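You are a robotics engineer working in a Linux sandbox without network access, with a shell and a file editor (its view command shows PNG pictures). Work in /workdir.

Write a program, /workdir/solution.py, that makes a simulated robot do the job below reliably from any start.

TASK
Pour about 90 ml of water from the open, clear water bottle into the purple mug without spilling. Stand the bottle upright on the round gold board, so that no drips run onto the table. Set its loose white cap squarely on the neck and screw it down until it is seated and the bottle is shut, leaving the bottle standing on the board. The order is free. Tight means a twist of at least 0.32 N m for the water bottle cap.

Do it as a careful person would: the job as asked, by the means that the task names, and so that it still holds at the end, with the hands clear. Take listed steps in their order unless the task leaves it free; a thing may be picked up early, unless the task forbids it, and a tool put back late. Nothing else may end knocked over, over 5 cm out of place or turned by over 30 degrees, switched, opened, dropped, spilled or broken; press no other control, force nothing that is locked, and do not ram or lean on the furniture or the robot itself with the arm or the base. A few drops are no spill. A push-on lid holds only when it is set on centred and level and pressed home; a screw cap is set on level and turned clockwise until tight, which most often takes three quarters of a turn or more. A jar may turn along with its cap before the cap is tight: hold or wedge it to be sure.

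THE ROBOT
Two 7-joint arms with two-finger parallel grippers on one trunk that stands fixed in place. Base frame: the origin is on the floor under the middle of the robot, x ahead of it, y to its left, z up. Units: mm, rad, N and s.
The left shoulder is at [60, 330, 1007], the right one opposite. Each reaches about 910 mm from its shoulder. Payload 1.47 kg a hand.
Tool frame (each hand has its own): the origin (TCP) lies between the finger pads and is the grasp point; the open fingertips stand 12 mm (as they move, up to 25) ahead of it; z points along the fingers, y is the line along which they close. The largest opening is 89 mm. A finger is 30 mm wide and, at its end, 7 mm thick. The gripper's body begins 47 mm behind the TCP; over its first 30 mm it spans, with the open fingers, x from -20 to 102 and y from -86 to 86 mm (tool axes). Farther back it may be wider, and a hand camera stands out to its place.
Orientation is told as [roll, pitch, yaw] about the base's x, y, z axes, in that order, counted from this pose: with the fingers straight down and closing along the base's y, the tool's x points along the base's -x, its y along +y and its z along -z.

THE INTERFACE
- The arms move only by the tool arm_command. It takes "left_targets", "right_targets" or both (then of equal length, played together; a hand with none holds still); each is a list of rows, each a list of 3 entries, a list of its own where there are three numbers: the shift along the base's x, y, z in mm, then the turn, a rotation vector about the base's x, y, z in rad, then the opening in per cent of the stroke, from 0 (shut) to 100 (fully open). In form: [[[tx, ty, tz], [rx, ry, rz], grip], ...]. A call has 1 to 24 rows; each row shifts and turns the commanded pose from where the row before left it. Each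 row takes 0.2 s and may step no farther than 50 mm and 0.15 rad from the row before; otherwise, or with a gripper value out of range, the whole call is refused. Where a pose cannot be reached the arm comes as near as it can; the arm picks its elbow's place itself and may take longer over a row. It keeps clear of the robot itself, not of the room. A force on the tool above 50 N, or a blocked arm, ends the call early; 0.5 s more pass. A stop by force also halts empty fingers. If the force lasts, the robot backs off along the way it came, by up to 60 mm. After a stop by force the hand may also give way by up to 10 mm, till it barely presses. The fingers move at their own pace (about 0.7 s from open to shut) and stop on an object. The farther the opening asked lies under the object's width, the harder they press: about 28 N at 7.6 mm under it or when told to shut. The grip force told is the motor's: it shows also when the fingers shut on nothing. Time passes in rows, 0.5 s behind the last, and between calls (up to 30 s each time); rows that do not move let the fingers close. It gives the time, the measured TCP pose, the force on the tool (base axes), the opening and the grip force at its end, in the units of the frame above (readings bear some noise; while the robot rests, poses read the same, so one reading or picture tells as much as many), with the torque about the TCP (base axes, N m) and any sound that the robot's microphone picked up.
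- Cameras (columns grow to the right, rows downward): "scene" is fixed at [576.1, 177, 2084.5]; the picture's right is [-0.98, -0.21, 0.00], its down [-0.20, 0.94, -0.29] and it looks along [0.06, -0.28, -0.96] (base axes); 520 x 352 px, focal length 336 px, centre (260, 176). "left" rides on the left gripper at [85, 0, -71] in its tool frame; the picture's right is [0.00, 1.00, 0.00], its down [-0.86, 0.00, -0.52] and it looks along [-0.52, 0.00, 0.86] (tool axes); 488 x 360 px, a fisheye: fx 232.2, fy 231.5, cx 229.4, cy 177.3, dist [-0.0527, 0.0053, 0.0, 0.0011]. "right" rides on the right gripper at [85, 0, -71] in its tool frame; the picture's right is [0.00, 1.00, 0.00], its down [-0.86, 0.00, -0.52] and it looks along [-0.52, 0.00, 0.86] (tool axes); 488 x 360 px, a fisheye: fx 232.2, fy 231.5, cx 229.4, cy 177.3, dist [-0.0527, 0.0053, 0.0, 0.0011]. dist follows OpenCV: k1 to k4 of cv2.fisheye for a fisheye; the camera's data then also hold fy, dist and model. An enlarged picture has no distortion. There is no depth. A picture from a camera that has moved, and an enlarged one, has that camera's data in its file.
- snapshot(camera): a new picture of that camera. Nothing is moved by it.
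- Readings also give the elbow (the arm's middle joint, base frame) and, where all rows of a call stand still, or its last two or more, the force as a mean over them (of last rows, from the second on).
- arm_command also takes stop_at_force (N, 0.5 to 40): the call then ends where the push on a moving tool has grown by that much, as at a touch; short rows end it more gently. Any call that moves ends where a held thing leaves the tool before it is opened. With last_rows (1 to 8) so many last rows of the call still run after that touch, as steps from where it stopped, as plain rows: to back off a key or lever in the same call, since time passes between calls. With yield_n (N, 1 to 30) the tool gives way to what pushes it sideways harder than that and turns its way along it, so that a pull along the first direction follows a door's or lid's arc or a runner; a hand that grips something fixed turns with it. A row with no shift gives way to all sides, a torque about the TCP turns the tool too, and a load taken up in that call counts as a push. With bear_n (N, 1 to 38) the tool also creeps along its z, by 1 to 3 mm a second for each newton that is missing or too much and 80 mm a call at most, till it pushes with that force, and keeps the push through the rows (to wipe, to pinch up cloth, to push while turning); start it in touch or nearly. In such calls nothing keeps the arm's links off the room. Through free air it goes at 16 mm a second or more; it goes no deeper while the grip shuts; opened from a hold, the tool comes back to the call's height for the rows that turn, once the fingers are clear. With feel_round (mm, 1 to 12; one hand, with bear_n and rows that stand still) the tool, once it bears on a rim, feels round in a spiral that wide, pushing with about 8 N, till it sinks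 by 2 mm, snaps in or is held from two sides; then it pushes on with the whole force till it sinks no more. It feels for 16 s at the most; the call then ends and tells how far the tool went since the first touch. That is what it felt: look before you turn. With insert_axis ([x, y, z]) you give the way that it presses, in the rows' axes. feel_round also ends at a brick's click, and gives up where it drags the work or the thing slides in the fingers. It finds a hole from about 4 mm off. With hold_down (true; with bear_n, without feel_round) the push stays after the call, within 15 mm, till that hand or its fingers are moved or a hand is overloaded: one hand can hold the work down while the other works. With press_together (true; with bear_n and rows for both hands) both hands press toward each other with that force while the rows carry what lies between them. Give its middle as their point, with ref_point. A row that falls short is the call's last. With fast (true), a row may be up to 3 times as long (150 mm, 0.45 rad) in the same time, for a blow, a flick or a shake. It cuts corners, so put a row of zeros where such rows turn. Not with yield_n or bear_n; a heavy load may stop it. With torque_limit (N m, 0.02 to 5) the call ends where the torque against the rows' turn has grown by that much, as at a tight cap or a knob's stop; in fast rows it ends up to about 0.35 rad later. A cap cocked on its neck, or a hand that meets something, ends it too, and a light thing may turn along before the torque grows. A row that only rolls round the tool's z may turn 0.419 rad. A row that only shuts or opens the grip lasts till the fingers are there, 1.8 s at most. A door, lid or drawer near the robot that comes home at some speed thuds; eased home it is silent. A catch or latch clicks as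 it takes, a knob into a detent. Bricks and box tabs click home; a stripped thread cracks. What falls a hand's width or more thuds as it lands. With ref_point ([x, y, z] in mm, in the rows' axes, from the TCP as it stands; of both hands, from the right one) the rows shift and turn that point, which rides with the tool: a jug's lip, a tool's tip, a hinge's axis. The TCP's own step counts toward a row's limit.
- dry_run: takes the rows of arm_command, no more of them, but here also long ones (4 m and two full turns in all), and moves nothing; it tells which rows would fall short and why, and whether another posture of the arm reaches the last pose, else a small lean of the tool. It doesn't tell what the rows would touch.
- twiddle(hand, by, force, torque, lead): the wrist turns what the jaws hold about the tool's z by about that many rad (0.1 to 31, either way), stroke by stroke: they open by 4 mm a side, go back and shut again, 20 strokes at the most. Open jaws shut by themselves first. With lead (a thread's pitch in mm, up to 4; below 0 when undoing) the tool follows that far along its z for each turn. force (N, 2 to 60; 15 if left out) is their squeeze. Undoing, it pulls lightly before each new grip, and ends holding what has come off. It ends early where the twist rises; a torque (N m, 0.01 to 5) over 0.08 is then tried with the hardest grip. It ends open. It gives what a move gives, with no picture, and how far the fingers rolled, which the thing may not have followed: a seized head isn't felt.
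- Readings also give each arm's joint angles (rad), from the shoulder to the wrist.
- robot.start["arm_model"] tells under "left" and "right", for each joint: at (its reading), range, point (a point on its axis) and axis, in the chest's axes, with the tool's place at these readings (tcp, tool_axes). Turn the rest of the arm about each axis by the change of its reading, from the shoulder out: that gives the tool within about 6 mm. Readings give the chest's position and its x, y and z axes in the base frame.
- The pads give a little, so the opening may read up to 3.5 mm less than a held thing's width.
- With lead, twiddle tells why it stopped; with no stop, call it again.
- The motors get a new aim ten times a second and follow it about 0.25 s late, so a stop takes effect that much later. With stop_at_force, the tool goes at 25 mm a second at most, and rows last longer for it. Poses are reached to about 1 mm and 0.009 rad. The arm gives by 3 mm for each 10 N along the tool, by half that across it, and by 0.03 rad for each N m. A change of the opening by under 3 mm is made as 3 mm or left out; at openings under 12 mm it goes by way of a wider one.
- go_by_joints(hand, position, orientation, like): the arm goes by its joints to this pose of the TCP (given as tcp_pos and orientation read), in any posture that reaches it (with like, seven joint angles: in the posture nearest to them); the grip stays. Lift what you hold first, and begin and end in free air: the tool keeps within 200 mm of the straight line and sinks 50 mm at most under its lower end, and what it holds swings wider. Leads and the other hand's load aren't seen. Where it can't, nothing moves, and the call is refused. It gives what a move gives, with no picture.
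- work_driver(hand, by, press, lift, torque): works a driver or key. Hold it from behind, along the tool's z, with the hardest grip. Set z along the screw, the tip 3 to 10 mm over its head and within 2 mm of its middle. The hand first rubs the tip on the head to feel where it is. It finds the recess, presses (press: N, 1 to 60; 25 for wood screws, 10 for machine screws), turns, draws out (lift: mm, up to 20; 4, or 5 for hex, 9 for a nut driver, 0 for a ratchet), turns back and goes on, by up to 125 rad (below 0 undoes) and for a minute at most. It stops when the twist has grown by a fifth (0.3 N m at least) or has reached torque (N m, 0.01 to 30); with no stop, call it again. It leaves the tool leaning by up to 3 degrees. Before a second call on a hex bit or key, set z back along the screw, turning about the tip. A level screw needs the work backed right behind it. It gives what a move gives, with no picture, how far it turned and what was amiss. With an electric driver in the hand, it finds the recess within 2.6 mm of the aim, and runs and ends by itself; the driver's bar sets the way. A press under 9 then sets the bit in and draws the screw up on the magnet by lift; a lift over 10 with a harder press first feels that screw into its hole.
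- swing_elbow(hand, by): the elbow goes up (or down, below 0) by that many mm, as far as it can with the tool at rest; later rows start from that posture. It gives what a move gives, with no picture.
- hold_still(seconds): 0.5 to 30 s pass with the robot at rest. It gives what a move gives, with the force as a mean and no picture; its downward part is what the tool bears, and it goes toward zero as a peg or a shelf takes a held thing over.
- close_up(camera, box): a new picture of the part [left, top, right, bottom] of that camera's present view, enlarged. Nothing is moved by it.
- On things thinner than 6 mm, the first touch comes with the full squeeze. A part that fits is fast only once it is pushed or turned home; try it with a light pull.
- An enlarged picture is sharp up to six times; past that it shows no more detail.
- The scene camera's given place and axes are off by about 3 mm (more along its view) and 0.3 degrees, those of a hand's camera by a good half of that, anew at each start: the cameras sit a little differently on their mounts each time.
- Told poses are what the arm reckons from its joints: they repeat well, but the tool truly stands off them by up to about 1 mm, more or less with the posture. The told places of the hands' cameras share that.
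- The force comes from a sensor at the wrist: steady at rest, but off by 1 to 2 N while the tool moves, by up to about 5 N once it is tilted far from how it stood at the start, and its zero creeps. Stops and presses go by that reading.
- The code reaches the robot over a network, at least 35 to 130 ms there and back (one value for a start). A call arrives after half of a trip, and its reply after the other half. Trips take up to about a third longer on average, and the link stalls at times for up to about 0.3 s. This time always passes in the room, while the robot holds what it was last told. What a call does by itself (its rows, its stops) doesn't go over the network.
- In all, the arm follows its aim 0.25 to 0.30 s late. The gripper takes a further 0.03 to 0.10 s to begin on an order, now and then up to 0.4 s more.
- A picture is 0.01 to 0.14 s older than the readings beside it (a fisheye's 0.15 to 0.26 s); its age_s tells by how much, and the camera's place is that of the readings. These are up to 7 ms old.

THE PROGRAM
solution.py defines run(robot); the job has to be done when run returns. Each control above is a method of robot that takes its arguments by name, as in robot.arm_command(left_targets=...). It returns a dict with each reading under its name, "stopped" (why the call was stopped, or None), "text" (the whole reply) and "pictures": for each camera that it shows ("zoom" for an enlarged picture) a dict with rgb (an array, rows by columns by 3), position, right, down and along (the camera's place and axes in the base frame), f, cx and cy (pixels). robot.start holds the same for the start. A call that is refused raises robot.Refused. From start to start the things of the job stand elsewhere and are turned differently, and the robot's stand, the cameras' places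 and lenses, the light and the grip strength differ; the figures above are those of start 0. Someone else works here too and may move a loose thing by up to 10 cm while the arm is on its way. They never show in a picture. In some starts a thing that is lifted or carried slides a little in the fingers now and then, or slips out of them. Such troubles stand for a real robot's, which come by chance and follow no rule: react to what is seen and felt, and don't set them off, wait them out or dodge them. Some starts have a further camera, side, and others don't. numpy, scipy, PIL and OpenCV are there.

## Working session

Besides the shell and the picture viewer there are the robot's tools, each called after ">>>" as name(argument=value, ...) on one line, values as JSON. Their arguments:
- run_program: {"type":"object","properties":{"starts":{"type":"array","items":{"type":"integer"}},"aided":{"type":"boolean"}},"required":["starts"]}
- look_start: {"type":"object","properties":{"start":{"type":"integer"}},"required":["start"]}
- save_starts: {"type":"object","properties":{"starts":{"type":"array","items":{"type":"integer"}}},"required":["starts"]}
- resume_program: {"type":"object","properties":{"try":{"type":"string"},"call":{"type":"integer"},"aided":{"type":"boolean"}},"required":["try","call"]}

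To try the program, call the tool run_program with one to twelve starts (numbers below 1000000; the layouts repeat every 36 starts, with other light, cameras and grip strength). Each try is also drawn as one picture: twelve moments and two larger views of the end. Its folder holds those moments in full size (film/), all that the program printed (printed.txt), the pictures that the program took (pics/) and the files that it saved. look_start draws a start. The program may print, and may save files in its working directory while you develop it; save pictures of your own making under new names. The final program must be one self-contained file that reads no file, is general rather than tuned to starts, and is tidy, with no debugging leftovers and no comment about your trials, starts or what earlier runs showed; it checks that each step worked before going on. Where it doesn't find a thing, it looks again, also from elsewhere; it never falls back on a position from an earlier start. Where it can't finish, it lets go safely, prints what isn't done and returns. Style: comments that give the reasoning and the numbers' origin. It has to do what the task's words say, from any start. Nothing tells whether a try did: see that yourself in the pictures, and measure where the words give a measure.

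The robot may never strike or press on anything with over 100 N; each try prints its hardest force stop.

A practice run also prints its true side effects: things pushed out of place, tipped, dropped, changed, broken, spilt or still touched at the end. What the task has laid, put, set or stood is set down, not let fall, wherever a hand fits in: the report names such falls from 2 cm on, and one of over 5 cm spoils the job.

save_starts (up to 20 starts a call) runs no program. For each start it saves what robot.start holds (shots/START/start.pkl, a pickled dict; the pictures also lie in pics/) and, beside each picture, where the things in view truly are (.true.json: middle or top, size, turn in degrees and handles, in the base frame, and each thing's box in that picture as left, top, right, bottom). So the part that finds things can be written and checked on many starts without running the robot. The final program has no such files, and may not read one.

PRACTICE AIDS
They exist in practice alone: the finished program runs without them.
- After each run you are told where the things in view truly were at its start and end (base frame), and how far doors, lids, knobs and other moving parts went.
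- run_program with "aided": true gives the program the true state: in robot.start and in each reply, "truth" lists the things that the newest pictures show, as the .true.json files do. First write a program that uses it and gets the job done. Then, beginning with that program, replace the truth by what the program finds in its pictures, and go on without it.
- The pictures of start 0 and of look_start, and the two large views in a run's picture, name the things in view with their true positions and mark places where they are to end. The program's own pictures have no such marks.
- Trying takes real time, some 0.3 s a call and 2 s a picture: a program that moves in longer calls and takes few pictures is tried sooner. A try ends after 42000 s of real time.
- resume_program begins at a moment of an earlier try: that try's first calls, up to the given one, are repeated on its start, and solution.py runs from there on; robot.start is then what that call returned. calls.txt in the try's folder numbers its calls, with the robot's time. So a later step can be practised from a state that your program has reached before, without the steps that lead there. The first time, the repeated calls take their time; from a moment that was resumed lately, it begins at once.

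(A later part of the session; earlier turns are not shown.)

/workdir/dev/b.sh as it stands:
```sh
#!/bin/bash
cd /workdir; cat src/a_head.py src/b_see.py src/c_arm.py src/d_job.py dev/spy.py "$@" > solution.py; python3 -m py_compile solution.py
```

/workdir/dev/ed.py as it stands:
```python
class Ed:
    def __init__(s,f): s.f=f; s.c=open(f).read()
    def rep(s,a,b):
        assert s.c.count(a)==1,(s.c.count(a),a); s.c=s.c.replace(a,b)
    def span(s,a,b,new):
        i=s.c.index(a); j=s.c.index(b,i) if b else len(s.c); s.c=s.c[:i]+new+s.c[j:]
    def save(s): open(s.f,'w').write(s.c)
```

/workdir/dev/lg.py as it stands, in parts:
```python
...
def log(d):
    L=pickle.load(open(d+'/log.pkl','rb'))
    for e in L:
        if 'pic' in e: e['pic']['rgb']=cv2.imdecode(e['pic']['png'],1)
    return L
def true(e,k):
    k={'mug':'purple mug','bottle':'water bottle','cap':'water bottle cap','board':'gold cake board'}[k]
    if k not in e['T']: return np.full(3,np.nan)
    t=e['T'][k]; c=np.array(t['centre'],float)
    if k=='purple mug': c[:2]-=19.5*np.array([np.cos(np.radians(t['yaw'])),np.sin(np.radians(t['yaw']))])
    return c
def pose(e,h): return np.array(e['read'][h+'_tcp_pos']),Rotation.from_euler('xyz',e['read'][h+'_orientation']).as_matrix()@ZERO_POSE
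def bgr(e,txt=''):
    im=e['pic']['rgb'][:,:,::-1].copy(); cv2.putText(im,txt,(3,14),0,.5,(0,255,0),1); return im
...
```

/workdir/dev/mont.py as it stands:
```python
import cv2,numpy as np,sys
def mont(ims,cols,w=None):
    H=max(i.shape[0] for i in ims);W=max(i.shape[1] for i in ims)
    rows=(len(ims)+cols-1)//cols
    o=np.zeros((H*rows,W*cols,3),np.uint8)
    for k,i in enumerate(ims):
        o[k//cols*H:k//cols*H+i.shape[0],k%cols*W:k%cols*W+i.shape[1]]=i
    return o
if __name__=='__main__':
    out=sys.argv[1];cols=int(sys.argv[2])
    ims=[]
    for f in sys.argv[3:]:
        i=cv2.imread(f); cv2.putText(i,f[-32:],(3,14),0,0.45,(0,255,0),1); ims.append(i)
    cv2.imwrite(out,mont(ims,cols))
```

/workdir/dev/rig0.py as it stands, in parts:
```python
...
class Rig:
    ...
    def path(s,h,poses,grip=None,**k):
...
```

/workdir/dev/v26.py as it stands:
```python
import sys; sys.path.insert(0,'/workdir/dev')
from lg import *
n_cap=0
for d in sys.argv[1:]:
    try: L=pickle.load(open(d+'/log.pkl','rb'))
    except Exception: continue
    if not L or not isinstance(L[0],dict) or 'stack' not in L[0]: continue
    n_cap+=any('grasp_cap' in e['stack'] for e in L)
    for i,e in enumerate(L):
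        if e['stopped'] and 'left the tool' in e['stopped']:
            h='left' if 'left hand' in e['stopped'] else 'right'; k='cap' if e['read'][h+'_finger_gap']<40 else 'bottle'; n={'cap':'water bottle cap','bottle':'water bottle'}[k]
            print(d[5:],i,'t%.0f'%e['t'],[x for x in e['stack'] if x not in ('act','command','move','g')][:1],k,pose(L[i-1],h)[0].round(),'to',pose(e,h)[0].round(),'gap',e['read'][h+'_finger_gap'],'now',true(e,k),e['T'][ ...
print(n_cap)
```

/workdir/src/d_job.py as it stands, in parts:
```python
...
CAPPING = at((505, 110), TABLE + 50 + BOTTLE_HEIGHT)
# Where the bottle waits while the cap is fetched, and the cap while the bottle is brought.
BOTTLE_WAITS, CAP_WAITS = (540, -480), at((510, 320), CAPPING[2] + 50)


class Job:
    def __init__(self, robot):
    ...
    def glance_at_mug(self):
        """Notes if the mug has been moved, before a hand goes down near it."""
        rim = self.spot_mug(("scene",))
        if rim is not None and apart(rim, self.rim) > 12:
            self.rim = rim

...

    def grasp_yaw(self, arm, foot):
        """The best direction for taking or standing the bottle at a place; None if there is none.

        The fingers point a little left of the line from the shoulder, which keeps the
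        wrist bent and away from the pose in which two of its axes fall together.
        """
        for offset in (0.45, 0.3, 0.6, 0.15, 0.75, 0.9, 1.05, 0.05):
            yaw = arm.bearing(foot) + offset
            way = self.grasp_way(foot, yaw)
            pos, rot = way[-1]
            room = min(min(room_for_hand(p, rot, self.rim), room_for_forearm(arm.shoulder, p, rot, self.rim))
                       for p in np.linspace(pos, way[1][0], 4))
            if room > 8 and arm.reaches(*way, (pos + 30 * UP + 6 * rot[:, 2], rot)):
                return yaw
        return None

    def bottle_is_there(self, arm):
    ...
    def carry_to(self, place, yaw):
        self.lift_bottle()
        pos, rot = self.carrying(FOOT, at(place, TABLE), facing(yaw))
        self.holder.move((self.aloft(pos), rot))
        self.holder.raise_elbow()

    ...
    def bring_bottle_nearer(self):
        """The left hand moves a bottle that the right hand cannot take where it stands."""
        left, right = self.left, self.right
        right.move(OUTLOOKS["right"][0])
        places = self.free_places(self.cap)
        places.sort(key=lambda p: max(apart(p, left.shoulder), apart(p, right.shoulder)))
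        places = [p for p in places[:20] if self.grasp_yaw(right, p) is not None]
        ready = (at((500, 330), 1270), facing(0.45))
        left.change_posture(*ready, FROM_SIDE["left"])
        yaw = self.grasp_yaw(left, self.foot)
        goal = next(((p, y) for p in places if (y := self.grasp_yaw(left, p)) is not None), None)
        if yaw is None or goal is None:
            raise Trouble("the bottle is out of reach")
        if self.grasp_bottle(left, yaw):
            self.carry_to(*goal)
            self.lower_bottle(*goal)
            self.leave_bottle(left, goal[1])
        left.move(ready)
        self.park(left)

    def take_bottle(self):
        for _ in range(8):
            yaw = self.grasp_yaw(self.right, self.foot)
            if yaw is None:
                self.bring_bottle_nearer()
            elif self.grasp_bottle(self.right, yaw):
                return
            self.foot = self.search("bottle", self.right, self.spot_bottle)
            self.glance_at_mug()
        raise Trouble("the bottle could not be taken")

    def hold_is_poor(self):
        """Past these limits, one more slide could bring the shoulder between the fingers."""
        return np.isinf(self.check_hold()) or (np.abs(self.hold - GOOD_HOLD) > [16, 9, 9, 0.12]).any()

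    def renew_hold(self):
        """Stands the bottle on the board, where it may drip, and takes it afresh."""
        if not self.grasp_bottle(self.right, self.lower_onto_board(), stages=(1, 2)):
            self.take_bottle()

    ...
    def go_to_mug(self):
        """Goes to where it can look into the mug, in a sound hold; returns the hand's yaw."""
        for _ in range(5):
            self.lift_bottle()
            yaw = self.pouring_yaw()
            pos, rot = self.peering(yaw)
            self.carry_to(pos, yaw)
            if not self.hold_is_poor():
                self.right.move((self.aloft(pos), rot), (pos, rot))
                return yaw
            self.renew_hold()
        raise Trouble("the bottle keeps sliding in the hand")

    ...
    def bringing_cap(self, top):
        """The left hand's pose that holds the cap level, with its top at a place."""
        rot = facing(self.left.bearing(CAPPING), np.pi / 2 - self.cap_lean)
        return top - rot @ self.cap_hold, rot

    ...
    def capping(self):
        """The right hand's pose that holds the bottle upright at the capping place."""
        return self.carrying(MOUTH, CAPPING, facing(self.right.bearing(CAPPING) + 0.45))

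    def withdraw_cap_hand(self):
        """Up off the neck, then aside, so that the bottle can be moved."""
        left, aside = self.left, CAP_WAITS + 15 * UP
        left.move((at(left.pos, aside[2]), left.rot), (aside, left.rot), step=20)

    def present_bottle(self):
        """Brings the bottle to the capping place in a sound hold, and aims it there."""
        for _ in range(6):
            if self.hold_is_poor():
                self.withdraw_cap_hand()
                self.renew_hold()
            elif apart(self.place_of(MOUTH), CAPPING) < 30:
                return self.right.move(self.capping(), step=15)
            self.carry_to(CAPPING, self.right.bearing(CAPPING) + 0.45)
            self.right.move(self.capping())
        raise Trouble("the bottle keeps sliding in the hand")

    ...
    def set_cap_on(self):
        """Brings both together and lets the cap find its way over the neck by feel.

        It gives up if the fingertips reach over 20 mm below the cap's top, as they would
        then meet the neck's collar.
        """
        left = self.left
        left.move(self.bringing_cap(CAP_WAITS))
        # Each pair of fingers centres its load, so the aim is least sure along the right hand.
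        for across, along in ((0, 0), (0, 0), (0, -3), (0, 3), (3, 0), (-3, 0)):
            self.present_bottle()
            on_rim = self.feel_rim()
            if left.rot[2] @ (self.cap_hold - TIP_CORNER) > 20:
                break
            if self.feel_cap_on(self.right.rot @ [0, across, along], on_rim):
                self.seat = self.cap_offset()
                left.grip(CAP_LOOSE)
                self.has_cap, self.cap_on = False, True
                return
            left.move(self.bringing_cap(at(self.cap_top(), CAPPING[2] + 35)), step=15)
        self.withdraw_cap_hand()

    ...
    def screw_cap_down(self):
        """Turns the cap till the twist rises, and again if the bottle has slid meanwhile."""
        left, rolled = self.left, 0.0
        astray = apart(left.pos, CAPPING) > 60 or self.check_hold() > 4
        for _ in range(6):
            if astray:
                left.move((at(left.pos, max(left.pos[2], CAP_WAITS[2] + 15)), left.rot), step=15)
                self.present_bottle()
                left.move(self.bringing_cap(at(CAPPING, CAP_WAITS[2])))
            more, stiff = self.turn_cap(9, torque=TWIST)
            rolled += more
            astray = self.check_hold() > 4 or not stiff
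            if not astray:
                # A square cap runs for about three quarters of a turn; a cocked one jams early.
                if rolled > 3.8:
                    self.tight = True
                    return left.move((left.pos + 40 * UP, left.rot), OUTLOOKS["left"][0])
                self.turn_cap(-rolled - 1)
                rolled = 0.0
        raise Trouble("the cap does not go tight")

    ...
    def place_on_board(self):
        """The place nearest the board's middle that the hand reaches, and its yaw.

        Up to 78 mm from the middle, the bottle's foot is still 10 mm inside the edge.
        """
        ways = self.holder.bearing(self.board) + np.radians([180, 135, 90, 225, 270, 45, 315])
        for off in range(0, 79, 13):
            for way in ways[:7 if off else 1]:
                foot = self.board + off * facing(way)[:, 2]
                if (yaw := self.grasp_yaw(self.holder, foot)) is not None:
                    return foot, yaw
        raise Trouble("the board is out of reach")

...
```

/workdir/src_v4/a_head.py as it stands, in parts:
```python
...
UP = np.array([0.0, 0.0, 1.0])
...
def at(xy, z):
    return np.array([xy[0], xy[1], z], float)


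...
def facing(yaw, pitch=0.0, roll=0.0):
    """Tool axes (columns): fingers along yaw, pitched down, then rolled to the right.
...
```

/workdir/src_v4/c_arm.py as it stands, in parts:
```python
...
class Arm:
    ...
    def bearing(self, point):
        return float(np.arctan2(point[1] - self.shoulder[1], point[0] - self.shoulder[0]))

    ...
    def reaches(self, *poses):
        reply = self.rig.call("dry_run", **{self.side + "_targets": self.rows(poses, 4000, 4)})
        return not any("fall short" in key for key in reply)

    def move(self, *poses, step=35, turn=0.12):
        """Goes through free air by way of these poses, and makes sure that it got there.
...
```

```bash
cd /workdir; python3 dev/lg.py runs/029_start237 8 103 | cut -c1-190 | grep -v dry_run
```

```text
8 10.8 arm_comm right call<grasp_bottle<take_bottle<do [ 517.2   62.1 1172.8] [-1.1  2.5 -1.6] 88.9 B  
9 10.8 snapshot right call<bottle_is_there<grasp_bottle<take_bottle<do [ 517.2   62.1 1172.8] [-1.1  2.5 -1.6] 88.9 B [-166.8   -1.   191. ] 
10 13.3 arm_comm right call<grasp_bottle<take_bottle<do [ 548.8  173.4 1074.7] [-1.1  2.8 -1.9] 88.9 B  
11 13.3 snapshot right call<bottle_is_there<grasp_bottle<take_bottle<do [ 548.8  173.4 1074.7] [-1.1  2.8 -1.9] 88.9 B [-68.7  -0.3  75.4] 
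12 15.9 arm_comm right call<grasp_bottle<take_bottle<do [ 567.6  242.2 1010. ] [-1.1  2.7 -1.8] 88.9 B  
13 15.9 snapshot right call<bottle_is_there<grasp_bottle<take_bottle<do [ 567.6  242.2 1010. ] [-1.1  2.7 -1.8] 88.9 B [-4.   0.3  4. ] 
14 17.2 arm_comm right call<close_on_bottle<grasp_bottle<take_bottle [ 567.5  242.1 1010.1] [-1.   2.6 -1.7] 88.9 B  
15 18.5 hold_sti right call<force<close_on_bottle<grasp_bottle<take_bottl [ 567.5  242.1 1010.1] [-1.   2.5 -1.6] 88.9 B  
16 20.3 arm_comm right call<grip<close_on_bottle<grasp_bottle<take_bottle [ 567.9  241.6 1011.4] [-1.   2.3  0.7] 59.3 B  
17 20.3 snapshot right call<see_bottle_in_hand<g<close_on_bottle<grasp_bo [ 567.9  241.6 1011.4] [-1.   2.3  0.7] 59.3 B [-5.4 -0.4  5.5] 
18 22.6 arm_comm right call<shift<close_on_bottle<grasp_bottle [ 568.3  241.1 1035.7] [-1.1  2.5 -4.4] 59.3 B  
19 22.6 snapshot right call<see_bottle_in_hand<g<check_hold<hold_is_poor< [ 568.3  241.1 1035.7] [-1.1  2.5 -4.4] 59.3 B [-14.7   0.3   5.2] 
20 24.1 hold_sti right call<force<close_on_bottle<grasp_bottle<take_bottl [ 568.3  241.1 1035.2] [-1.1  2.7 -4.2] 59.3 B  
21 27.3 arm_comm right call<lift_bottle<go_to_mug<pour [ 568.   241.3 1151.3] [-1.   2.7 -3.9] 59.3 B  
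23 28.8 arm_comm right call<lift_bottle<carry_to<go_to_mug [ 568.1  241.6 1151.6] [-0.8  2.9 -4.2] 59.3 B  
24 33.6 arm_comm right call<carry_to<go_to_mug<pour [ 490.4 -418.2 1151.5] [ 0.9  2.  -3.6] 58.5 B  
25 33.6 snapshot right call<see_bottle_in_hand<g<check_hold<hold_is_poor< [ 490.4 -418.2 1151.5] [ 0.9  2.  -3.6] 58.5 B [-24.5   0.5   2.6] 
26 35.2 arm_comm right call<lift_bottle<lower_onto_board<renew_hold [ 490.  -418.  1161.3] [ 0.6  1.9 -3.8] 58.5 B  
27 35.2 snapshot scene call<spot_round<spot_mug<glance_at_mug<lower_onto_ [ 490.  -418.  1161.3] [ 0.6  1.9 -3.8] 58.5 B [-25.2  -0.4   2.8] 
28 35.2 close_up scene call<look_closely<spot_round<spot_mug<glance_at_mu [ 490.  -418.  1161.3] [ 0.6  1.9 -3.8] 58.5 B [-25.2  -0.4   2.8] 
30 36.9 arm_comm right call<lift_bottle<carry_to<lower_onto_board [ 490.  -418.  1160.9] [ 0.7  1.9 -3.6] 58.5 B  
31 40.5 arm_comm right call<carry_to<lower_onto_board<renew_hold [ 852.5 -156.5 1161. ] [-0.4  2.2 -4. ] 58.1 B  
32 40.5 snapshot right call<<genexpr><spot_board<search<g<lower_onto_boar [ 852.5 -156.5 1161. ] [-0.4  2.2 -4. ] 58.1 B [-30.9  -0.3   3.2] 
33 40.5 snapshot scene call<<genexpr><spot_board<search<g<lower_onto_boar [ 852.5 -156.5 1161. ] [-0.4  2.2 -4. ] 58.1 B [-30.9  -0.3   3.2] 
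34 42.1 arm_comm right call<lift_bottle<carry_to<lower_onto_board [ 852.4 -156.3 1160.9] [-0.3  2.2 -4. ] 58.1 B  
35 43.3 arm_comm right call<carry_to<lower_onto_board<renew_hold [ 853.7 -156.1 1160.8] [-0.3  2.1 -3.7] 58.1 B  
36 43.3 snapshot right call<see_bottle_in_hand<g<check_hold<lower_bottle< [ 853.7 -156.1 1160.8] [-0.3  2.1 -3.7] 58.1 B [-30.7   0.1   2.5] 
37 49.0 arm_comm right call<touch<lower_bottle<lower_onto_board<renew_hol [ 906.4 -144.  1084.5] [-0.4  2.3 -3.5] 58.1 B  
38 51.2 arm_comm right call<touch<lower_bottle<lower_onto_board<renew_hol [ 923.5 -139.8 1058.4] [-0.3  2.3 -3.9] 58.1 B  
39 51.2 snapshot right call<see_bottle_in_hand<g<check_hold<lower_bottle< [ 923.5 -139.8 1058.4] [-0.3  2.3 -3.9] 58.1 B [-31.3   0.3   2.9] 
40 53.5 arm_comm right call<touch<lower_bottle<lower_onto_board<renew_hol [ 924.3 -140.6 1039.8] [-0.1  2.2 -1.2] 58.1 B  stopped in row 8 (right hand): the force on the tool changed by as m
41 54.7 arm_comm right call<grip<lower_bottle<lower_onto_board<renew_hold [ 924.3 -140.6 1039.8] [-0.4  2.2 -1.1] 88.9 B  
42 56.5 arm_comm right call<grasp_bottle<renew_hold<g [ 865.2 -187.3 1077.7] [-0.4  2.5 -1.5] 88.9 B  
43 56.5 snapshot right call<bottle_is_there<grasp_bottle<renew_hold<g<go_ [ 865.2 -187.3 1077.7] [-0.4  2.5 -1.5] 88.9 B [-68.4   0.3  76.5] 
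44 59.0 arm_comm right call<grasp_bottle<renew_hold<g [ 921.5 -141.5 1013.7] [-0.4  2.4 -1.6] 88.9 B  
45 59.0 snapshot right call<bottle_is_there<grasp_bottle<renew_hold<g<go_ [ 921.5 -141.5 1013.7] [-0.4  2.4 -1.6] 88.9 B [-4.7  1.   3.7] 
46 60.3 arm_comm right call<close_on_bottle<grasp_bottle<renew_hold [ 922.9 -142.3 1012.9] [-0.1  2.2 -1.5] 88.9 B  
47 61.7 hold_sti right call<force<close_on_bottle<grasp_bottle<renew_hold [ 922.9 -142.3 1012.8] [-0.3  2.1 -1.5] 88.9 B  
48 63.5 arm_comm right call<grip<close_on_bottle<grasp_bottle<renew_hold [ 922.8 -142.4 1013. ] [-0.6  2.  -1.3] 58.5 B  
49 63.5 snapshot right call<see_bottle_in_hand<g<close_on_bottle<grasp_bo [ 922.8 -142.4 1013. ] [-0.6  2.  -1.3] 58.5 B [-4.   0.1  4. ] 
50 65.8 arm_comm right call<shift<close_on_bottle<grasp_bottle [ 922.8 -142.2 1037.5] [-0.3  2.3 -3.9] 58.5 B  
51 65.8 snapshot right call<see_bottle_in_hand<g<check_hold<hold_is_poor< [ 922.8 -142.2 1037.5] [-0.3  2.3 -3.9] 58.5 B [-22.5   0.2   3.9] 
52 67.2 arm_comm right call<touch<lower_bottle<close_on_bottle<grasp_bott [ 923.9 -140.6 1048.9] [-0.6  2.3 -4. ] 58.5 B  
53 67.2 snapshot right call<see_bottle_in_hand<g<check_hold<lower_bottle< [ 923.9 -140.6 1048.9] [-0.6  2.3 -4. ] 58.5 B [-21.8  -0.    3.4] 
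54 69.5 arm_comm right call<touch<lower_bottle<close_on_bottle<grasp_bott [ 924.3 -141.4 1031.3] [ 0.   2.5 -1.3] 58.5 B  stopped in row 8 (right hand): the force on the tool changed by as m
55 70.7 arm_comm right call<grip<lower_bottle<close_on_bottle<grasp_bottl [ 924.3 -141.4 1031.3] [-0.3  2.4 -1.4] 88.9 B  
56 73.5 arm_comm right call<grasp_bottle<renew_hold<g [ 775.5 -257.9 1173.2] [-0.3  2.2 -1.5] 88.9 B  
58 74.8 arm_comm right call<grasp_bottle<take_bottle<renew_hold [ 777.  -258.6 1173.3] [-0.1  2.2 -1.5] 88.9 B  
59 74.8 snapshot right call<bottle_is_there<grasp_bottle<take_bottle<rene [ 777.  -258.6 1173.3] [-0.1  2.2 -1.5] 88.9 B [-164.9   -0.3  190.7] 
60 77.3 arm_comm right call<grasp_bottle<take_bottle<renew_hold [ 867.2 -186.3 1078.4] [ 0.1  2.3 -1.5] 88.9 B  
61 77.3 snapshot right call<bottle_is_there<grasp_bottle<take_bottle<rene [ 867.2 -186.3 1078.4] [ 0.1  2.3 -1.5] 88.9 B [-69.3   0.3  75.7] 
62 79.9 arm_comm right call<grasp_bottle<take_bottle<renew_hold [ 923.  -142.5 1013.7] [-0.2  2.4 -1.5] 88.9 B  
63 79.9 snapshot right call<bottle_is_there<grasp_bottle<take_bottle<rene [ 923.  -142.5 1013.7] [-0.2  2.4 -1.5] 88.9 B [-4.7  0.5  4.7] 
64 81.2 arm_comm right call<close_on_bottle<grasp_bottle<take_bottle [ 923.7 -143.6 1012.7] [-0.3  2.3 -1.4] 88.9 B  
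65 82.5 hold_sti right call<force<close_on_bottle<grasp_bottle<take_bottl [ 923.7 -143.5 1012.7] [-0.1  2.4 -1.3] 88.9 B  
66 84.3 arm_comm right call<grip<close_on_bottle<grasp_bottle<take_bottle [ 923.6 -143.5 1012.8] [-0.6  2.4 -1.5] 58.5 B  
67 84.3 snapshot right call<see_bottle_in_hand<g<close_on_bottle<grasp_bo [ 923.6 -143.5 1012.8] [-0.6  2.4 -1.5] 58.5 B [-3.8 -0.   5.6] 
68 86.6 arm_comm right call<shift<close_on_bottle<grasp_bottle [ 924.4 -143.  1037.6] [-0.3  2.4 -4.2] 58.1 B  
69 86.6 snapshot right call<see_bottle_in_hand<g<check_hold<hold_is_poor< [ 924.4 -143.  1037.6] [-0.3  2.4 -4.2] 58.1 B [-20.6  -0.3   6.1] 
70 88.0 arm_comm right call<touch<lower_bottle<close_on_bottle<grasp_bott [ 922.1 -143.2 1047.2] [-0.1  2.2 -4. ] 58.5 B  
71 88.0 snapshot right call<see_bottle_in_hand<g<check_hold<lower_bottle< [ 922.1 -143.2 1047.2] [-0.1  2.2 -4. ] 58.5 B [-20.9  -0.1   6. ] 
72 90.3 arm_comm right call<touch<lower_bottle<close_on_bottle<grasp_bott [ 922.6 -143.5 1029.4] [ 0.2  2.5 -1.5] 58.5 B  stopped in row 8 (right hand): the force on the tool changed by as m
73 91.5 arm_comm right call<grip<lower_bottle<close_on_bottle<grasp_bottl [ 922.6 -143.5 1029.4] [-0.3  2.2 -1.5] 88.9 B  
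74 94.3 arm_comm right call<grasp_bottle<take_bottle<renew_hold [ 776.3 -257.7 1173.7] [-0.1  2.6 -1.6] 88.9 B  
75 94.3 snapshot right call<spot_round<spot_bottle<search<g<take_bottle [ 776.3 -257.7 1173.7] [-0.1  2.6 -1.6] 88.9 B [-165.5    0.7  190.5] 
76 94.3 snapshot scene call<spot_round<spot_bottle<search<g<take_bottle [ 776.3 -257.7 1173.7] [-0.1  2.6 -1.6] 88.9 B [-165.5    0.7  190.5] 
77 94.3 close_up right call<look_closely<spot_round<spot_bottle<search<g< [ 776.3 -257.7 1173.7] [-0.1  2.6 -1.6] 88.9 B [-165.5    0.7  190.5] 
78 98.0 arm_comm right call<bring_bottle_nearer<take_bottle<renew_hold [ 480.5 -431.  1259.6] [-0.2  1.8 -1.1] 88.9 B  
99 102.3 go_by_jo left call<change_posture<bring_bottle_nearer<take_bottl [ 500.2  329.5 1270.1] [-0.6 -0.1  0.6] 88.9 B  
101 103.2 arm_comm left call<grip<free_left<let_go [ 500.2  329.8 1270.3] [-0.6  0.   0.5] 88.9 B  
102 107.2 go_by_jo left call<change_posture<park<g<free_left<let_go [ 340.2  470.2 1289.9] [-0.1 -0.1  0.2] 88.9 B  
103 108.1 go_by_jo right call<change_posture<park<g<free_both<let_go [ 480.1 -429.8 1259.5] [-0.1  1.9 -1.2] 88.9 B  
```

```bash
cd /workdir; python3 dev/v26.py runs/0*
```

```text
021_start0 65 t96 ['grasp_cap'] cap [ 586. -118.  928.] to [ 548.  -84. 1039.] gap 22.0 now [ 594. -116.  907.] 180 later [ 594. -116.  907.] 180
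022_start17 38 t48 ['touch'] cap [514. 257. 956.] to [517. 256. 939.] gap 22.1 now [532. 248. 907.] 0 later [533. 249. 908.] 179
024_start17 67 t100 ['set_cap_on'] cap [ 500.  -36. 1036.] to [ 503.   61. 1087.] gap 22.1 now [530. -14. 907.] 0 later [530. -14. 907.] 0
024_start17 129 t176 ['set_cap_on'] cap [ 491.   15. 1037.] to [ 503.  224. 1164.] gap 21.6 now [491. 245. 909.] 178 later [491. 245. 909.] 178
024_start19 35 t29 ['lift_bottle'] bottle [ 578.  417. 1035.] to [ 578.  418. 1143.] gap 54.3 now [ 590.  423. 1006.] 0 later [ 590.  424. 1006.] 1
024_start29 141 t180 ['grasp_cap'] cap [ 636. -116.  928.] to [ 596.  -85. 1039.] gap 21.8 now [ 549. -100.  909.] 173 later [ 549. -100.  907.] 180
025_start29 181 t223 ['turn_cap_over'] cap [623. 209. 928.] to [627. 210. 949.] gap 21.8 now [620. 206. 907.] 180 later [637. 220. 937.] 180
026_start19 43 t31 ['lift_bottle'] bottle [ 578.  417. 1034.] to [ 578.  417. 1142.] gap 53.2 now [ 591.  427. 1006.] 1 later [ 592.  428. 1006.] 0
028_start218 153 t256 ['call'] bottle [ 556.  285. 1034.] to [ 556.  285. 1140.] gap 54.0 now [ 563.  304. 1006.] 0 later [ 567.  313. 1017.] 0
029_start232 141 t171 ['call'] cap [ 510.  320. 1226.] to [ 512.  259. 1226.] gap 22.0 now [ 510.  320. 1207.] 0 later [ 510.  320. 1207.] 0
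105
```

```bash
cd /workdir; cat > /tmp/e.py <<'EOF'
import sys; sys.path.insert(0,'dev')
from ed import Ed
e=Ed('src/d_job.py')
e.rep('''# Where the bottle waits while the cap is fetched, and the cap while the bottle is brought.
BOTTLE_WAITS, CAP_WAITS = (540, -480), at((510, 320), CAPPING[2] + 50)
''','''# Where the bottle waits while the cap is fetched, and the cap while the bottle is brought.
BOTTLE_WAITS, CAP_WAITS = (540, -480), CAPPING + 50 * UP
# Where the bottle comes down to that height, clear of the waiting hand's fingers.
BESIDE_CAP = np.array([0, -85, 0])
''')
e.rep('''        left, aside = self.left, CAP_WAITS + 15 * UP
        left.move((at(left.pos, aside[2]), left.rot), (aside, left.rot), step=20)
''','''        left, aside = self.left, at((510, 320), CAP_WAITS[2] + 15)
        left.move((at(left.pos, max(left.pos[2], aside[2])), left.rot), (aside, left.rot), step=20)
''')
e.rep('''            self.carry_to(CAPPING, self.right.bearing(CAPPING) + 0.45)
            self.right.move(self.capping())
''','''            self.carry_to(CAPPING + BESIDE_CAP, self.right.bearing(CAPPING) + 0.45)
            pos, rot = self.capping()
            self.right.move((pos + BESIDE_CAP, rot), (pos, rot), step=20)
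''')
e.rep('''        for _ in range(5):
            self.carry_to(BOTTLE_WAITS, 0.2)
            self.glance_at_mug()
''','''        for _ in range(8):
            self.carry_to(BOTTLE_WAITS, 0.2)
            if self.hold_is_poor():
                self.renew_hold()
                continue
            self.glance_at_mug()
''')
e.rep('''                left.move(self.bringing_cap(at(CAPPING, CAP_WAITS[2])))
''','''                left.move(self.bringing_cap(CAP_WAITS))
''')
e.rep('''    def grasp_yaw(self, arm, foot):
        """The best direction for taking or standing the bottle at a place; None if there is none.
''','''    def grasp_yaw(self, arm, foot, least_room=6):
        """The best direction for taking or standing the bottle at a place; None if there is none.
''')
e.rep('''            if room > 8 and arm.reaches(*way, (pos + 30 * UP + 6 * rot[:, 2], rot)):
                return yaw
        return None
''','''            if room > least_room and arm.reaches(*way, (pos + 30 * UP + 6 * rot[:, 2], rot)):
                return yaw
        return None

    def standing_yaw(self, arm, foot):
        """The same, with room and reach to spare, so that the bottle can be taken there again."""
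        farther = foot + 20 * facing(arm.bearing(foot))[:, 2]
        return None if self.grasp_yaw(arm, farther) is None else self.grasp_yaw(arm, foot, 14)
''')
e.rep('''        places = [p for p in places[:20] if self.grasp_yaw(right, p) is not None]
''','''        places = [p for p in places[:20] if self.standing_yaw(right, p) is not None]
''')
e.rep('''        for off in range(0, 79, 13):
            for way in ways[:7 if off else 1]:
                foot = self.board + off * facing(way)[:, 2]
                if (yaw := self.grasp_yaw(self.holder, foot)) is not None:
                    return foot, yaw
''','''        offs = [off * facing(way)[:, 2] for off in range(13, 79, 13) for way in ways]
        for find_yaw in (self.standing_yaw, self.grasp_yaw):
            for foot in [self.board, *self.board + offs]:
                if (yaw := find_yaw(self.holder, foot)) is not None:
                    return foot, yaw
''')
e.save()
EOF
python3 /tmp/e.py; awk 'length>110' src/*.py; grep -n "CAP_WAITS" src/d_job.py; dev/b.sh dev/x5.py
```

```text
52:BOTTLE_WAITS, CAP_WAITS = (540, -480), CAPPING + 50 * UP
601:        left, aside = self.left, at((510, 320), CAP_WAITS[2] + 15)
655:        left.move(self.bringing_cap(CAP_WAITS))
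718:                left.move((at(left.pos, max(left.pos[2], CAP_WAITS[2] + 15)), left.rot), step=15)
720:                left.move(self.bringing_cap(CAP_WAITS))
```

>>> run_program(starts=[237,241,242,243,244,245,246,247,248,249,250,251], aided=true)

```text
start 237: the program ran to its end; ended at 231 s after 144 calls; force stops 0; side effects: none; picture: runs/030_start237/film.png
truly, at the start (base frame, mm): water bottle middle [569.0, 246.0, 1006.0], turned -16.0 degrees; purple mug middle [533.0, -474.0, 946.0], turned -168.0 degrees; gold cake board middle [930.0, -143.0, 901.0], turned 167.0 degrees; water bottle cap middle [588.0, -118.0, 907.0], turned 0.0 degrees
truly, at the end (base frame, mm): water bottle middle [901.0, -145.0, 1009.0], turned -64.0 degrees; purple mug middle [533.0, -474.0, 946.0], turned -168.0 degrees; gold cake board middle [930.0, -143.0, 901.0], turned 167.0 degrees; water bottle cap middle [901.0, -145.0, 1110.0], turned 82.0 degrees; shaker lid middle [335.0, 780.0, 1093.0], turned 0.0 degrees; shaker cup middle [335.0, 780.0, 1005.0], turned 0.0 degrees
truly, parts that move: gas lighter trigger slides from 0 (shut) to 6 (open) mm: -0 at the start, -0 to -0 on the way, -0 at the end
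W 0 0 63 90 RENEW | S T 13.2 4.7 [ 4.8 -0.1  0.2]ok | tw 4.68 | gap58.1 F16 H [-0.4  1.4 -1.8] q0.37 e2.1 DONE

start 241: the program ran to its end; ended at 267 s after 206 calls; force stops 0; side effects: none; picture: runs/030_start241/film.png
truly, at the start (base frame, mm): water bottle middle [808.0, 214.0, 1006.0], turned -155.0 degrees; purple mug middle [555.0, -284.0, 946.0], turned 131.0 degrees; gold cake board middle [821.0, -76.0, 901.0], turned 156.0 degrees; water bottle cap middle [588.0, -118.0, 907.0], turned 0.0 degrees
truly, at the end (base frame, mm): water bottle middle [815.0, -51.0, 1009.0], turned 151.0 degrees; purple mug middle [555.0, -284.0, 946.0], turned 131.0 degrees; gold cake board middle [821.0, -76.0, 901.0], turned 156.0 degrees; water bottle cap middle [815.0, -51.0, 1110.0], turned 67.0 degrees; shaker lid middle [335.0, 780.0, 1093.0], turned 0.0 degrees; shaker cup middle [335.0, 780.0, 1005.0], turned 0.0 degrees
truly, parts that move: gas lighter trigger slides from 0 (shut) to 6 (open) mm: -0 at the start, -0 to -0 on the way, -0 at the end
W 0 0 47 78 85 89 | S pl T 13.9 13.6 [5.4 2.9 1. ]ok | tw 4.57 | gap58.5 F15 H [-2.7 -0.9 -5. ] q0.48 e3.0 DONE

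start 242: the program ran to its end; ended at 203 s after 135 calls; force stops 0; side effects: none; picture: runs/030_start242/film.png
truly, at the start (base frame, mm): water bottle middle [657.0, 187.0, 1006.0], turned -171.0 degrees; purple mug middle [735.0, -453.0, 946.0], turned 159.0 degrees; gold cake board middle [869.0, 45.0, 901.0], turned 103.0 degrees; shaker lid middle [385.0, 780.0, 1093.0], turned 0.0 degrees; shaker cup middle [385.0, 780.0, 1005.0], turned 0.0 degrees; sanitiser spray trigger middle [332.0, 950.0, 1145.0], turned to -0.0 degrees (shut 0.0, open 20.0)
truly, at the end (base frame, mm): water bottle middle [850.0, 34.0, 1009.0], turned 180.0 degrees; purple mug middle [735.0, -453.0, 946.0], turned 159.0 degrees; gold cake board middle [869.0, 45.0, 901.0], turned 103.0 degrees; water bottle cap middle [850.0, 34.0, 1110.0], turned 89.0 degrees; shaker lid middle [385.0, 780.0, 1093.0], turned 0.0 degrees; shaker cup middle [385.0, 780.0, 1005.0], turned 0.0 degrees
truly, parts that move: sanitiser spray trigger turns from 0 (shut) to 20 (open) degrees: -0 at the start, -0 to -0 on the way, -0 at the end; gas lighter trigger slides from 0 (shut) to 6 (open) mm: -0 at the start, -0 to -0 on the way, -0 at the end
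W 0 16 58 86 | S T 14.3 6.0 [ 5.9 -0.2 -0.4]ok | tw 4.57 | gap58.5 F14 H [ 5.7  1.6 -2. ] q0.31 e30.4 DONE

start 243: the program ran to its end; ended at 205 s after 121 calls; force stops 0; side effects: none; picture: runs/030_start243/film.png
truly, at the start (base frame, mm): water bottle middle [631.0, 206.0, 1006.0], turned -60.0 degrees; purple mug middle [607.0, -412.0, 946.0], turned 125.0 degrees; gold cake board middle [927.0, -77.0, 901.0], turned 88.0 degrees; shaker lid middle [385.0, 830.0, 1093.0], turned 0.0 degrees; shaker cup middle [385.0, 830.0, 1005.0], turned 0.0 degrees; sanitiser spray middle [295.0, 1000.0, 1055.0], turned -180.0 degrees
truly, at the end (base frame, mm): water bottle middle [883.0, -87.0, 1009.0], turned -88.0 degrees; purple mug middle [607.0, -412.0, 946.0], turned 125.0 degrees; gold cake board middle [927.0, -77.0, 901.0], turned 87.0 degrees; water bottle cap middle [883.0, -87.0, 1110.0], turned 73.0 degrees; shaker lid middle [385.0, 830.0, 1093.0], turned 0.0 degrees
truly, parts that move: gas lighter trigger slides from 0 (shut) to 6 (open) mm: -0 at the start, -0 to -0 on the way, -0 at the end
W 0 22 75 85 93 | S T 13.8 13.5 [4.8 0.7 1.2]ok | tw 4.59 | gap58.2 F15 H [14.1  4.2 -0.9] q0.63 e2.6 DONE

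start 244: the program ran to its end; ended at 229 s after 145 calls; force stops 0; side effects: none; picture: runs/030_start244/film.png
truly, at the start (base frame, mm): water bottle middle [526.0, 236.0, 1006.0], turned -89.0 degrees; purple mug middle [594.0, -357.0, 946.0], turned -82.0 degrees; gold cake board middle [925.0, -156.0, 901.0], turned 178.0 degrees
truly, at the end (base frame, mm): water bottle middle [873.0, -119.0, 1009.0], turned -137.0 degrees; purple mug middle [594.0, -357.0, 946.0], turned -82.0 degrees; gold cake board middle [925.0, -156.0, 901.0], turned 178.0 degrees; water bottle cap middle [873.0, -119.0, 1110.0], turned 59.0 degrees; shaker lid middle [335.0, 780.0, 1093.0], turned 0.0 degrees; shaker cup middle [335.0, 780.0, 1005.0], turned 0.0 degrees
truly, parts that move: gas lighter trigger slides from 0 (shut) to 6 (open) mm: -0 at the start, -0 to -0 on the way, -0 at the end
W 0 16 51 84 89 | S T 13.0 12.6 [4.3 0.1 0.5]ok | tw 4.66 | gap58.9 F15 H [ 3.7  0.4 -2.6] q0.54 e2.5 DONE

start 245: the program ran to its end; ended at 306 s after 244 calls; force stops 0; side effects: none; picture: runs/030_start245/film.png
truly, at the start (base frame, mm): water bottle middle [875.0, 210.0, 1006.0], turned 45.0 degrees; purple mug middle [816.0, -434.0, 946.0], turned 163.0 degrees; gold cake board middle [876.0, -108.0, 901.0], turned 124.0 degrees; shaker lid middle [385.0, 780.0, 1093.0], turned 0.0 degrees; shaker cup middle [385.0, 780.0, 1005.0], turned 0.0 degrees; water bottle cap middle [638.0, -118.0, 907.0], turned 0.0 degrees; sanitiser spray trigger middle [332.0, 950.0, 1145.0], turned to -0.0 degrees (shut 0.0, open 20.0)
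truly, at the end (base frame, mm): water bottle middle [877.0, -107.0, 1009.0], turned 15.0 degrees; purple mug middle [816.0, -434.0, 946.0], turned 163.0 degrees; gold cake board middle [876.0, -108.0, 901.0], turned 124.0 degrees; water bottle cap middle [877.0, -107.0, 1110.0], turned 79.0 degrees; shaker lid middle [385.0, 780.0, 1093.0], turned 0.0 degrees; shaker cup middle [385.0, 780.0, 1005.0], turned 0.0 degrees
truly, parts that move: sanitiser spray trigger turns from 0 (shut) to 20 (open) degrees: -0 at the start, -0 to -0 on the way, -0 at the end; gas lighter trigger slides from 0 (shut) to 6 (open) mm: -0 at the start, -0 to -0 on the way, -0 at the end
W 0 15 45 78 89 RENEW | S pl T 14.3 5.8 [ 5.8  0.2 -0. ]ok | tw 4.59 | gap58.3 F14 H [ 5.8  2.4 -1. ] q0.24 e2.2 DONE

start 246: the program ran to its end; ended at 208 s after 125 calls; force stops 0; side effects: none; picture: runs/030_start246/film.png
truly, at the start (base frame, mm): water bottle middle [686.0, 112.0, 1006.0], turned 99.0 degrees; purple mug middle [678.0, -336.0, 946.0], turned -175.0 degrees; gold cake board middle [854.0, -125.0, 901.0], turned -81.0 degrees
truly, at the end (base frame, mm): water bottle middle [857.0, -127.0, 1009.0], turned 48.0 degrees; purple mug middle [678.0, -336.0, 946.0], turned -175.0 degrees; gold cake board middle [854.0, -125.0, 901.0], turned -81.0 degrees; water bottle cap middle [857.0, -127.0, 1110.0], turned 63.0 degrees
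truly, parts that move: gas lighter trigger slides from 0 (shut) to 6 (open) mm: -0 at the start, -0 to -0 on the way, -0 at the end
W 0 38 81 87 | S T 12.9 12.7 [13.4  1.8  2.5]NO 12.9 4.8 [ 4.5 -0.7 -0.6]ok | tw 4.68 | gap58.3 F14 H [-0.4  0.4 -3.1] q0.56 e1.5 DONE

start 247: the program ran to its end; ended at 194 s after 116 calls; force stops 0; side effects: none; picture: runs/030_start247/film.png
truly, at the start (base frame, mm): water bottle middle [614.0, 55.0, 1006.0], turned 2.0 degrees; purple mug middle [528.0, -254.0, 946.0], turned -171.0 degrees; gold cake board middle [803.0, 13.0, 901.0], turned -179.0 degrees; water bottle cap middle [538.0, -68.0, 907.0], turned 0.0 degrees
truly, at the end (base frame, mm): water bottle middle [801.0, 25.0, 1009.0], turned -23.0 degrees; purple mug middle [528.0, -254.0, 946.0], turned -171.0 degrees; gold cake board middle [803.0, 13.0, 901.0], turned -179.0 degrees; water bottle cap middle [801.0, 25.0, 1110.0], turned 62.0 degrees
truly, parts that move: gas lighter trigger slides from 0 (shut) to 6 (open) mm: -0 at the start, -0 to -0 on the way, -0 at the end
W 0 11 53 85 | S T 13.6 13.4 [ 4.8 -1.6  0.6]ok | tw 4.61 | gap58.8 F15 H [14.3  2.8 -0.4] q0.64 e1.6 DONE

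start 248: the program ran to its end; ended at 193 s after 121 calls; force stops 0; side effects: none; picture: runs/030_start248/film.png
truly, at the start (base frame, mm): water bottle middle [707.0, 108.0, 1006.0], turned -155.0 degrees; purple mug middle [818.0, -364.0, 946.0], turned 151.0 degrees; gold cake board middle [844.0, -150.0, 901.0], turned 2.0 degrees
truly, at the end (base frame, mm): water bottle middle [843.0, -152.0, 1009.0], turned -168.0 degrees; purple mug middle [818.0, -364.0, 946.0], turned 151.0 degrees; gold cake board middle [844.0, -150.0, 901.0], turned 2.0 degrees; water bottle cap middle [843.0, -152.0, 1110.0], turned 86.0 degrees; shaker lid middle [385.0, 730.0, 1093.0], turned 0.0 degrees; shaker cup middle [385.0, 730.0, 1005.0], turned 0.0 degrees
truly, parts that move: gas lighter trigger slides from 0 (shut) to 6 (open) mm: -0 at the start, -0 to -0 on the way, -0 at the end
W 0 27 69 85 93 | S T 14.0 5.7 [ 5.8  0.  -0.2]ok | tw 4.68 | gap58.9 F18 H [15.   2.3  0. ] q0.57 e2.1 DONE

start 249: the program ran to its end; ended at 350 s after 265 calls; force stops 0; side effects: none; picture: runs/030_start249/film.png
truly, at the start (base frame, mm): water bottle middle [547.0, 233.0, 1006.0], turned -124.0 degrees; purple mug middle [682.0, -382.0, 946.0], turned -24.0 degrees; gold cake board middle [857.0, -112.0, 901.0], turned -105.0 degrees
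truly, at the end (base frame, mm): water bottle middle [850.0, -114.0, 1009.0], turned 178.0 degrees; purple mug middle [682.0, -382.0, 946.0], turned -24.0 degrees; gold cake board middle [857.0, -112.0, 901.0], turned -105.0 degrees; water bottle cap middle [850.0, -114.0, 1110.0], turned 172.0 degrees
truly, parts that move: gas lighter trigger slides from 0 (shut) to 6 (open) mm: -0 at the start, -0 to -0 on the way, -0 at the end
W 0 26 63 81 95 RENEW | S pl pl FLIP0 T 9.1 3.4 [ 3.5  0.7 -0.3]ok | tw 4.62 | gap58.4 F15 H [10.   2.8 -1.4] q0.42 e2.0 DONE

start 250: the program ran to its end; ended at 201 s after 120 calls; force stops 0; side effects: none; picture: runs/030_start250/film.png
truly, at the start (base frame, mm): water bottle middle [519.0, 287.0, 1006.0], turned -162.0 degrees; purple mug middle [683.0, -374.0, 946.0], turned 102.0 degrees; gold cake board middle [878.0, -62.0, 901.0], turned -18.0 degrees; water bottle cap middle [538.0, -118.0, 907.0], turned 0.0 degrees
truly, at the end (base frame, mm): water bottle middle [880.0, -60.0, 1009.0], turned 163.0 degrees; purple mug middle [683.0, -374.0, 946.0], turned 102.0 degrees; gold cake board middle [878.0, -62.0, 901.0], turned -18.0 degrees; water bottle cap middle [880.0, -60.0, 1110.0], turned 83.0 degrees; shaker lid middle [285.0, 780.0, 1093.0], turned 0.0 degrees; shaker cup middle [285.0, 780.0, 1005.0], turned 0.0 degrees
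truly, parts that move: gas lighter trigger slides from 0 (shut) to 6 (open) mm: -0 at the start, -0 to -0 on the way, -0 at the end
W 0 14 64 78 92 | S T 14.1 5.2 [ 5.   0.  -0.7]ok | tw 4.57 | gap58.9 F16 H [14.6  1.7  0.9] q0.64 e1.4 DONE

start 251: the program ran to its end; ended at 199 s after 123 calls; force stops 0; side effects: none; picture: runs/030_start251/film.png
truly, at the start (base frame, mm): water bottle middle [613.0, 259.0, 1006.0], turned -52.0 degrees; purple mug middle [696.0, -367.0, 946.0], turned 133.0 degrees; gold cake board middle [802.0, -72.0, 901.0], turned -172.0 degrees
truly, at the end (base frame, mm): water bottle middle [780.0, -168.0, 1009.0], turned -98.0 degrees; purple mug middle [696.0, -367.0, 946.0], turned 133.0 degrees; gold cake board middle [782.0, -161.0, 901.0], turned -172.0 degrees; water bottle cap middle [780.0, -168.0, 1110.0], turned 77.0 degrees; shaker cup middle [385.0, 730.0, 1005.0], turned 0.0 degrees
truly, parts that move: gas lighter trigger slides from 0 (shut) to 6 (open) mm: -0 at the start, -0 to -0 on the way, -0 at the end
W 0 16 68 85 | S T 13.0 13.0 [5.5 0.6 1.6]ok | tw 4.70 | gap58.3 F16 H [-7.1  1.1 -6.8] q0.34 e1.8 DONE
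```

```bash
cd /workdir; python3 dev/v26.py runs/030*; python3 dev/lg.py runs/030_start242 0 140 | grep -n "see_bottle\|stopped" | cut -c1-170
```

```text
030_start249 98 t130 ['call'] cap [ 586. -167.  929.] to [ 554. -137. 1025.] gap 22.0 now [ 587. -145.  907.] 0 later [ 587. -145.  907.] 0
030_start249 126 t154 ['call'] cap [ 584. -145.  929.] to [ 548. -110. 1039.] gap 22.0 now [531. -80. 907.] 180 later [531. -80. 907.] 180
12
19:18 20.2 snapshot right call<see_bottle_in_hand<g<close_on_bottle<grasp_bo [ 655.8  182.6 1010.5] [-1.7  0.6  0.6] 59.7 B [-4.5  0.3  4.9] 
21:20 22.4 snapshot right call<see_bottle_in_hand<g<check_hold<hold_is_poor< [ 655.5  183.2 1037.8] [-1.8  0.9  3. ] 58.5 B [-30.8  -0.1  -3.5] 
23:22 25.0 snapshot right call<see_bottle_in_hand<g<check_hold<lower_bottle< [ 647.9  163.9 1060.1] [-1.2  1.1 -2.5] 58.5 B [-31.    0.2  -3.7] 
24:23 27.5 arm_comm right call<touch<lower_bottle<close_on_bottle<grasp_bott [ 642.7  155.6 1036.6] [-1.5  0.9 -1.5] 58.5 B  stopped in row 8 (right hand): the force on t
41:40 42.9 snapshot right call<see_bottle_in_hand<g<close_on_bottle<grasp_bo [ 661.1  195.5 1010.6] [-1.4  0.3  0.6] 59.3 B [-4.6  0.   4.9] 
43:42 44.6 snapshot right call<see_bottle_in_hand<g<check_hold<hold_is_poor< [ 661.5  195.7 1034.3] [-1.   0.7 -2.4] 59.3 B [-4.3 -0.7  5.5] 
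49:48 55.1 snapshot right call<see_bottle_in_hand<g<check_hold<hold_is_poor< [ 684.5 -414.9 1141.4] [-0.8  0.8 -2.5] 58.9 B [-5.4 -0.2  4.9] 
79:78 109.2 snapshot right call<see_bottle_in_hand<g<check_hold<hold_is_poor< [ 535.5 -481.  1141.8] [-0.4  0.3 -1.6] 58.9 B [-5.7 -0.9  5.8] 
94:93 124.2 snapshot right call<see_bottle_in_hand<g<check_hold<hold_is_poor< [ 535.6 -480.5 1142.2] [-0.6  0.3 -1.8] 58.9 B [-6.2 -0.4  5.6] 
98:97 132.7 snapshot right call<see_bottle_in_hand<g<check_hold<hold_is_poor< [ 503.8  104.7 1061.2] [-1.2  0.8 -1.6] 58.9 B [-14.2  -0.3   4.5] 
101:100 137.5 arm_comm left call<touch<lower_cap<g<feel_rim [ 514.2  106.8 1189.1] [-0.2 -0.2  1.3] 31.9 B  stopped in row 6 (left hand): the force on the tool changed by
104:103 141.9 arm_comm left call<touch<lower_cap<g<feel_cap_on [ 502.8  110.1 1178.4] [-0.2  0.1  1.9] 31.9 B  stopped in row 6 (left hand): the force on the tool changed
105:104 141.9 snapshot right call<see_bottle_in_hand<g<check_hold<feel_cap_on<g [ 503.4  105.7 1066.3] [-0.8  0.6 -3.3] 58.9 B [-14.1   0.    5.3] 
107:106 143.0 snapshot right call<see_bottle_in_hand<g<check_hold<screw_cap_dow [ 503.3  105.5 1066.2] [-1.1  0.8 -1.8] 58.9 B [-13.9   0.1   5.5] 
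112:111 173.2 snapshot right call<see_bottle_in_hand<g<check_hold<screw_cap_dow [ 503.3  105.8 1065.7] [-1.1  0.6 -1.9] 58.9 B [-14.6  -0.1   3.1] 
125:124 187.3 snapshot right call<see_bottle_in_hand<g<check_hold<lower_bottle< [ 802.2   11.2 1150.2] [-1.1  0.4 -1.8] 58.9 B [-14.1   0.3   3.1] 
128:127 194.8 snapshot right call<see_bottle_in_hand<g<check_hold<lower_bottle< [ 848.3   32.3 1042.1] [-1.1  0.7 -1.6] 58.9 B [-14.    0.2   3. ] 
129:128 197.1 arm_comm right call<touch<lower_bottle<lower_onto_board<stand_on_ [ 848.1   32.5 1022.9] [-1.   0.7  0.3] 58.9 B  stopped in row 8 (right hand): the force o
```

```bash
cd /workdir; cat dev/v44.py; cat dev/mont.py
```

```text
import sys; sys.path.insert(0,'/workdir/dev')
from lg import *
for d in sys.argv[1:]:
    L=pickle.load(open(d+'/log.pkl','rb')); ref=None; o=[]
    for i,e in enumerate(L):
        if e['name'] not in('arm_command','twiddle','go_by_joints'): continue
        g=e['read']['right_finger_gap']
        if not 55<g<66: ref=None; continue
        p,R=pose(e,'right'); v=R.T@(true(e,'bottle')-p)
        if ref is None: o.append(f"\n  grasp{i}")
        elif np.linalg.norm(v-ref)>2.5: o.append(f"{i}:{[x for x in e['stack'] if x not in ('act','command','move','g','call')][0][:9]} {np.round(v-ref).astype(int)[[0,2]]} F{e['read']['right_gripper_force']:.0f}")
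        ref=v
    print(d[5:],*o)
import cv2,numpy as np,sys
def mont(ims,cols,w=None):
    H=max(i.shape[0] for i in ims);W=max(i.shape[1] for i in ims)
    rows=(len(ims)+cols-1)//cols
    o=np.zeros((H*rows,W*cols,3),np.uint8)
    for k,i in enumerate(ims):
        o[k//cols*H:k//cols*H+i.shape[0],k%cols*W:k%cols*W+i.shape[1]]=i
    return o
if __name__=='__main__':
    out=sys.argv[1];cols=int(sys.argv[2])
    ims=[]
    for f in sys.argv[3:]:
        i=cv2.imread(f); cv2.putText(i,f[-32:],(3,14),0,0.45,(0,255,0),1); ims.append(i)
    cv2.imwrite(out,mont(ims,cols))
```

```bash
cd /workdir; cat > dev/v52.py <<'EOF'
import sys; sys.path.insert(0,'/workdir/dev')
from lg import *
L=log(sys.argv[1]); ims=[]
for i in map(int,sys.argv[2:]):
    e=L[i]; ims.append(bgr(e,str(i)))
cv2.imwrite('/tmp/m.png',mont(ims,3))
for i in range(int(sys.argv[2])-2,int(sys.argv[-1])+1):
    e=L[i]; p,R=pose(e,'right'); t=e['T']['water bottle']
    print(i,e['t'],e['name'][:8],[x for x in e['stack'] if x not in ('act','command','move','g','call')][:1],p,np.degrees(np.arcsin(R[2,2])).round(1),np.array(e['read']['right_ft_force']),e['read']['right_finger_gap'],true(e,'bottle'),t['tilt'],(e['stopped'] or '')[:20])
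EOF
python3 dev/v52.py runs/030_start242 18 20 22 26 28 30; ls runs/030_start242/film
```

```text
00_0s.png
01_13s.png
02_25s.png
03_38s.png
04_58s.png
05_70s.png
06_90s.png
07_107s.png
08_124s.png
09_172s.png
10_185s.png
11_203s.pngTraceback (most recent call last):
  File "/workdir/dev/v52.py", line 5, in <module>
    e=L[i]; ims.append(bgr(e,str(i)))
                       ~~~^^^^^^^^^^
  File "/workdir/dev/lg.py", line 19, in bgr
    im=e['pic']['rgb'][:,:,::-1].copy(); cv2.putText(im,txt,(3,14),0,.5,(0,255,0),1); return im
       ~^^^^^^^
KeyError: 'pic'
```

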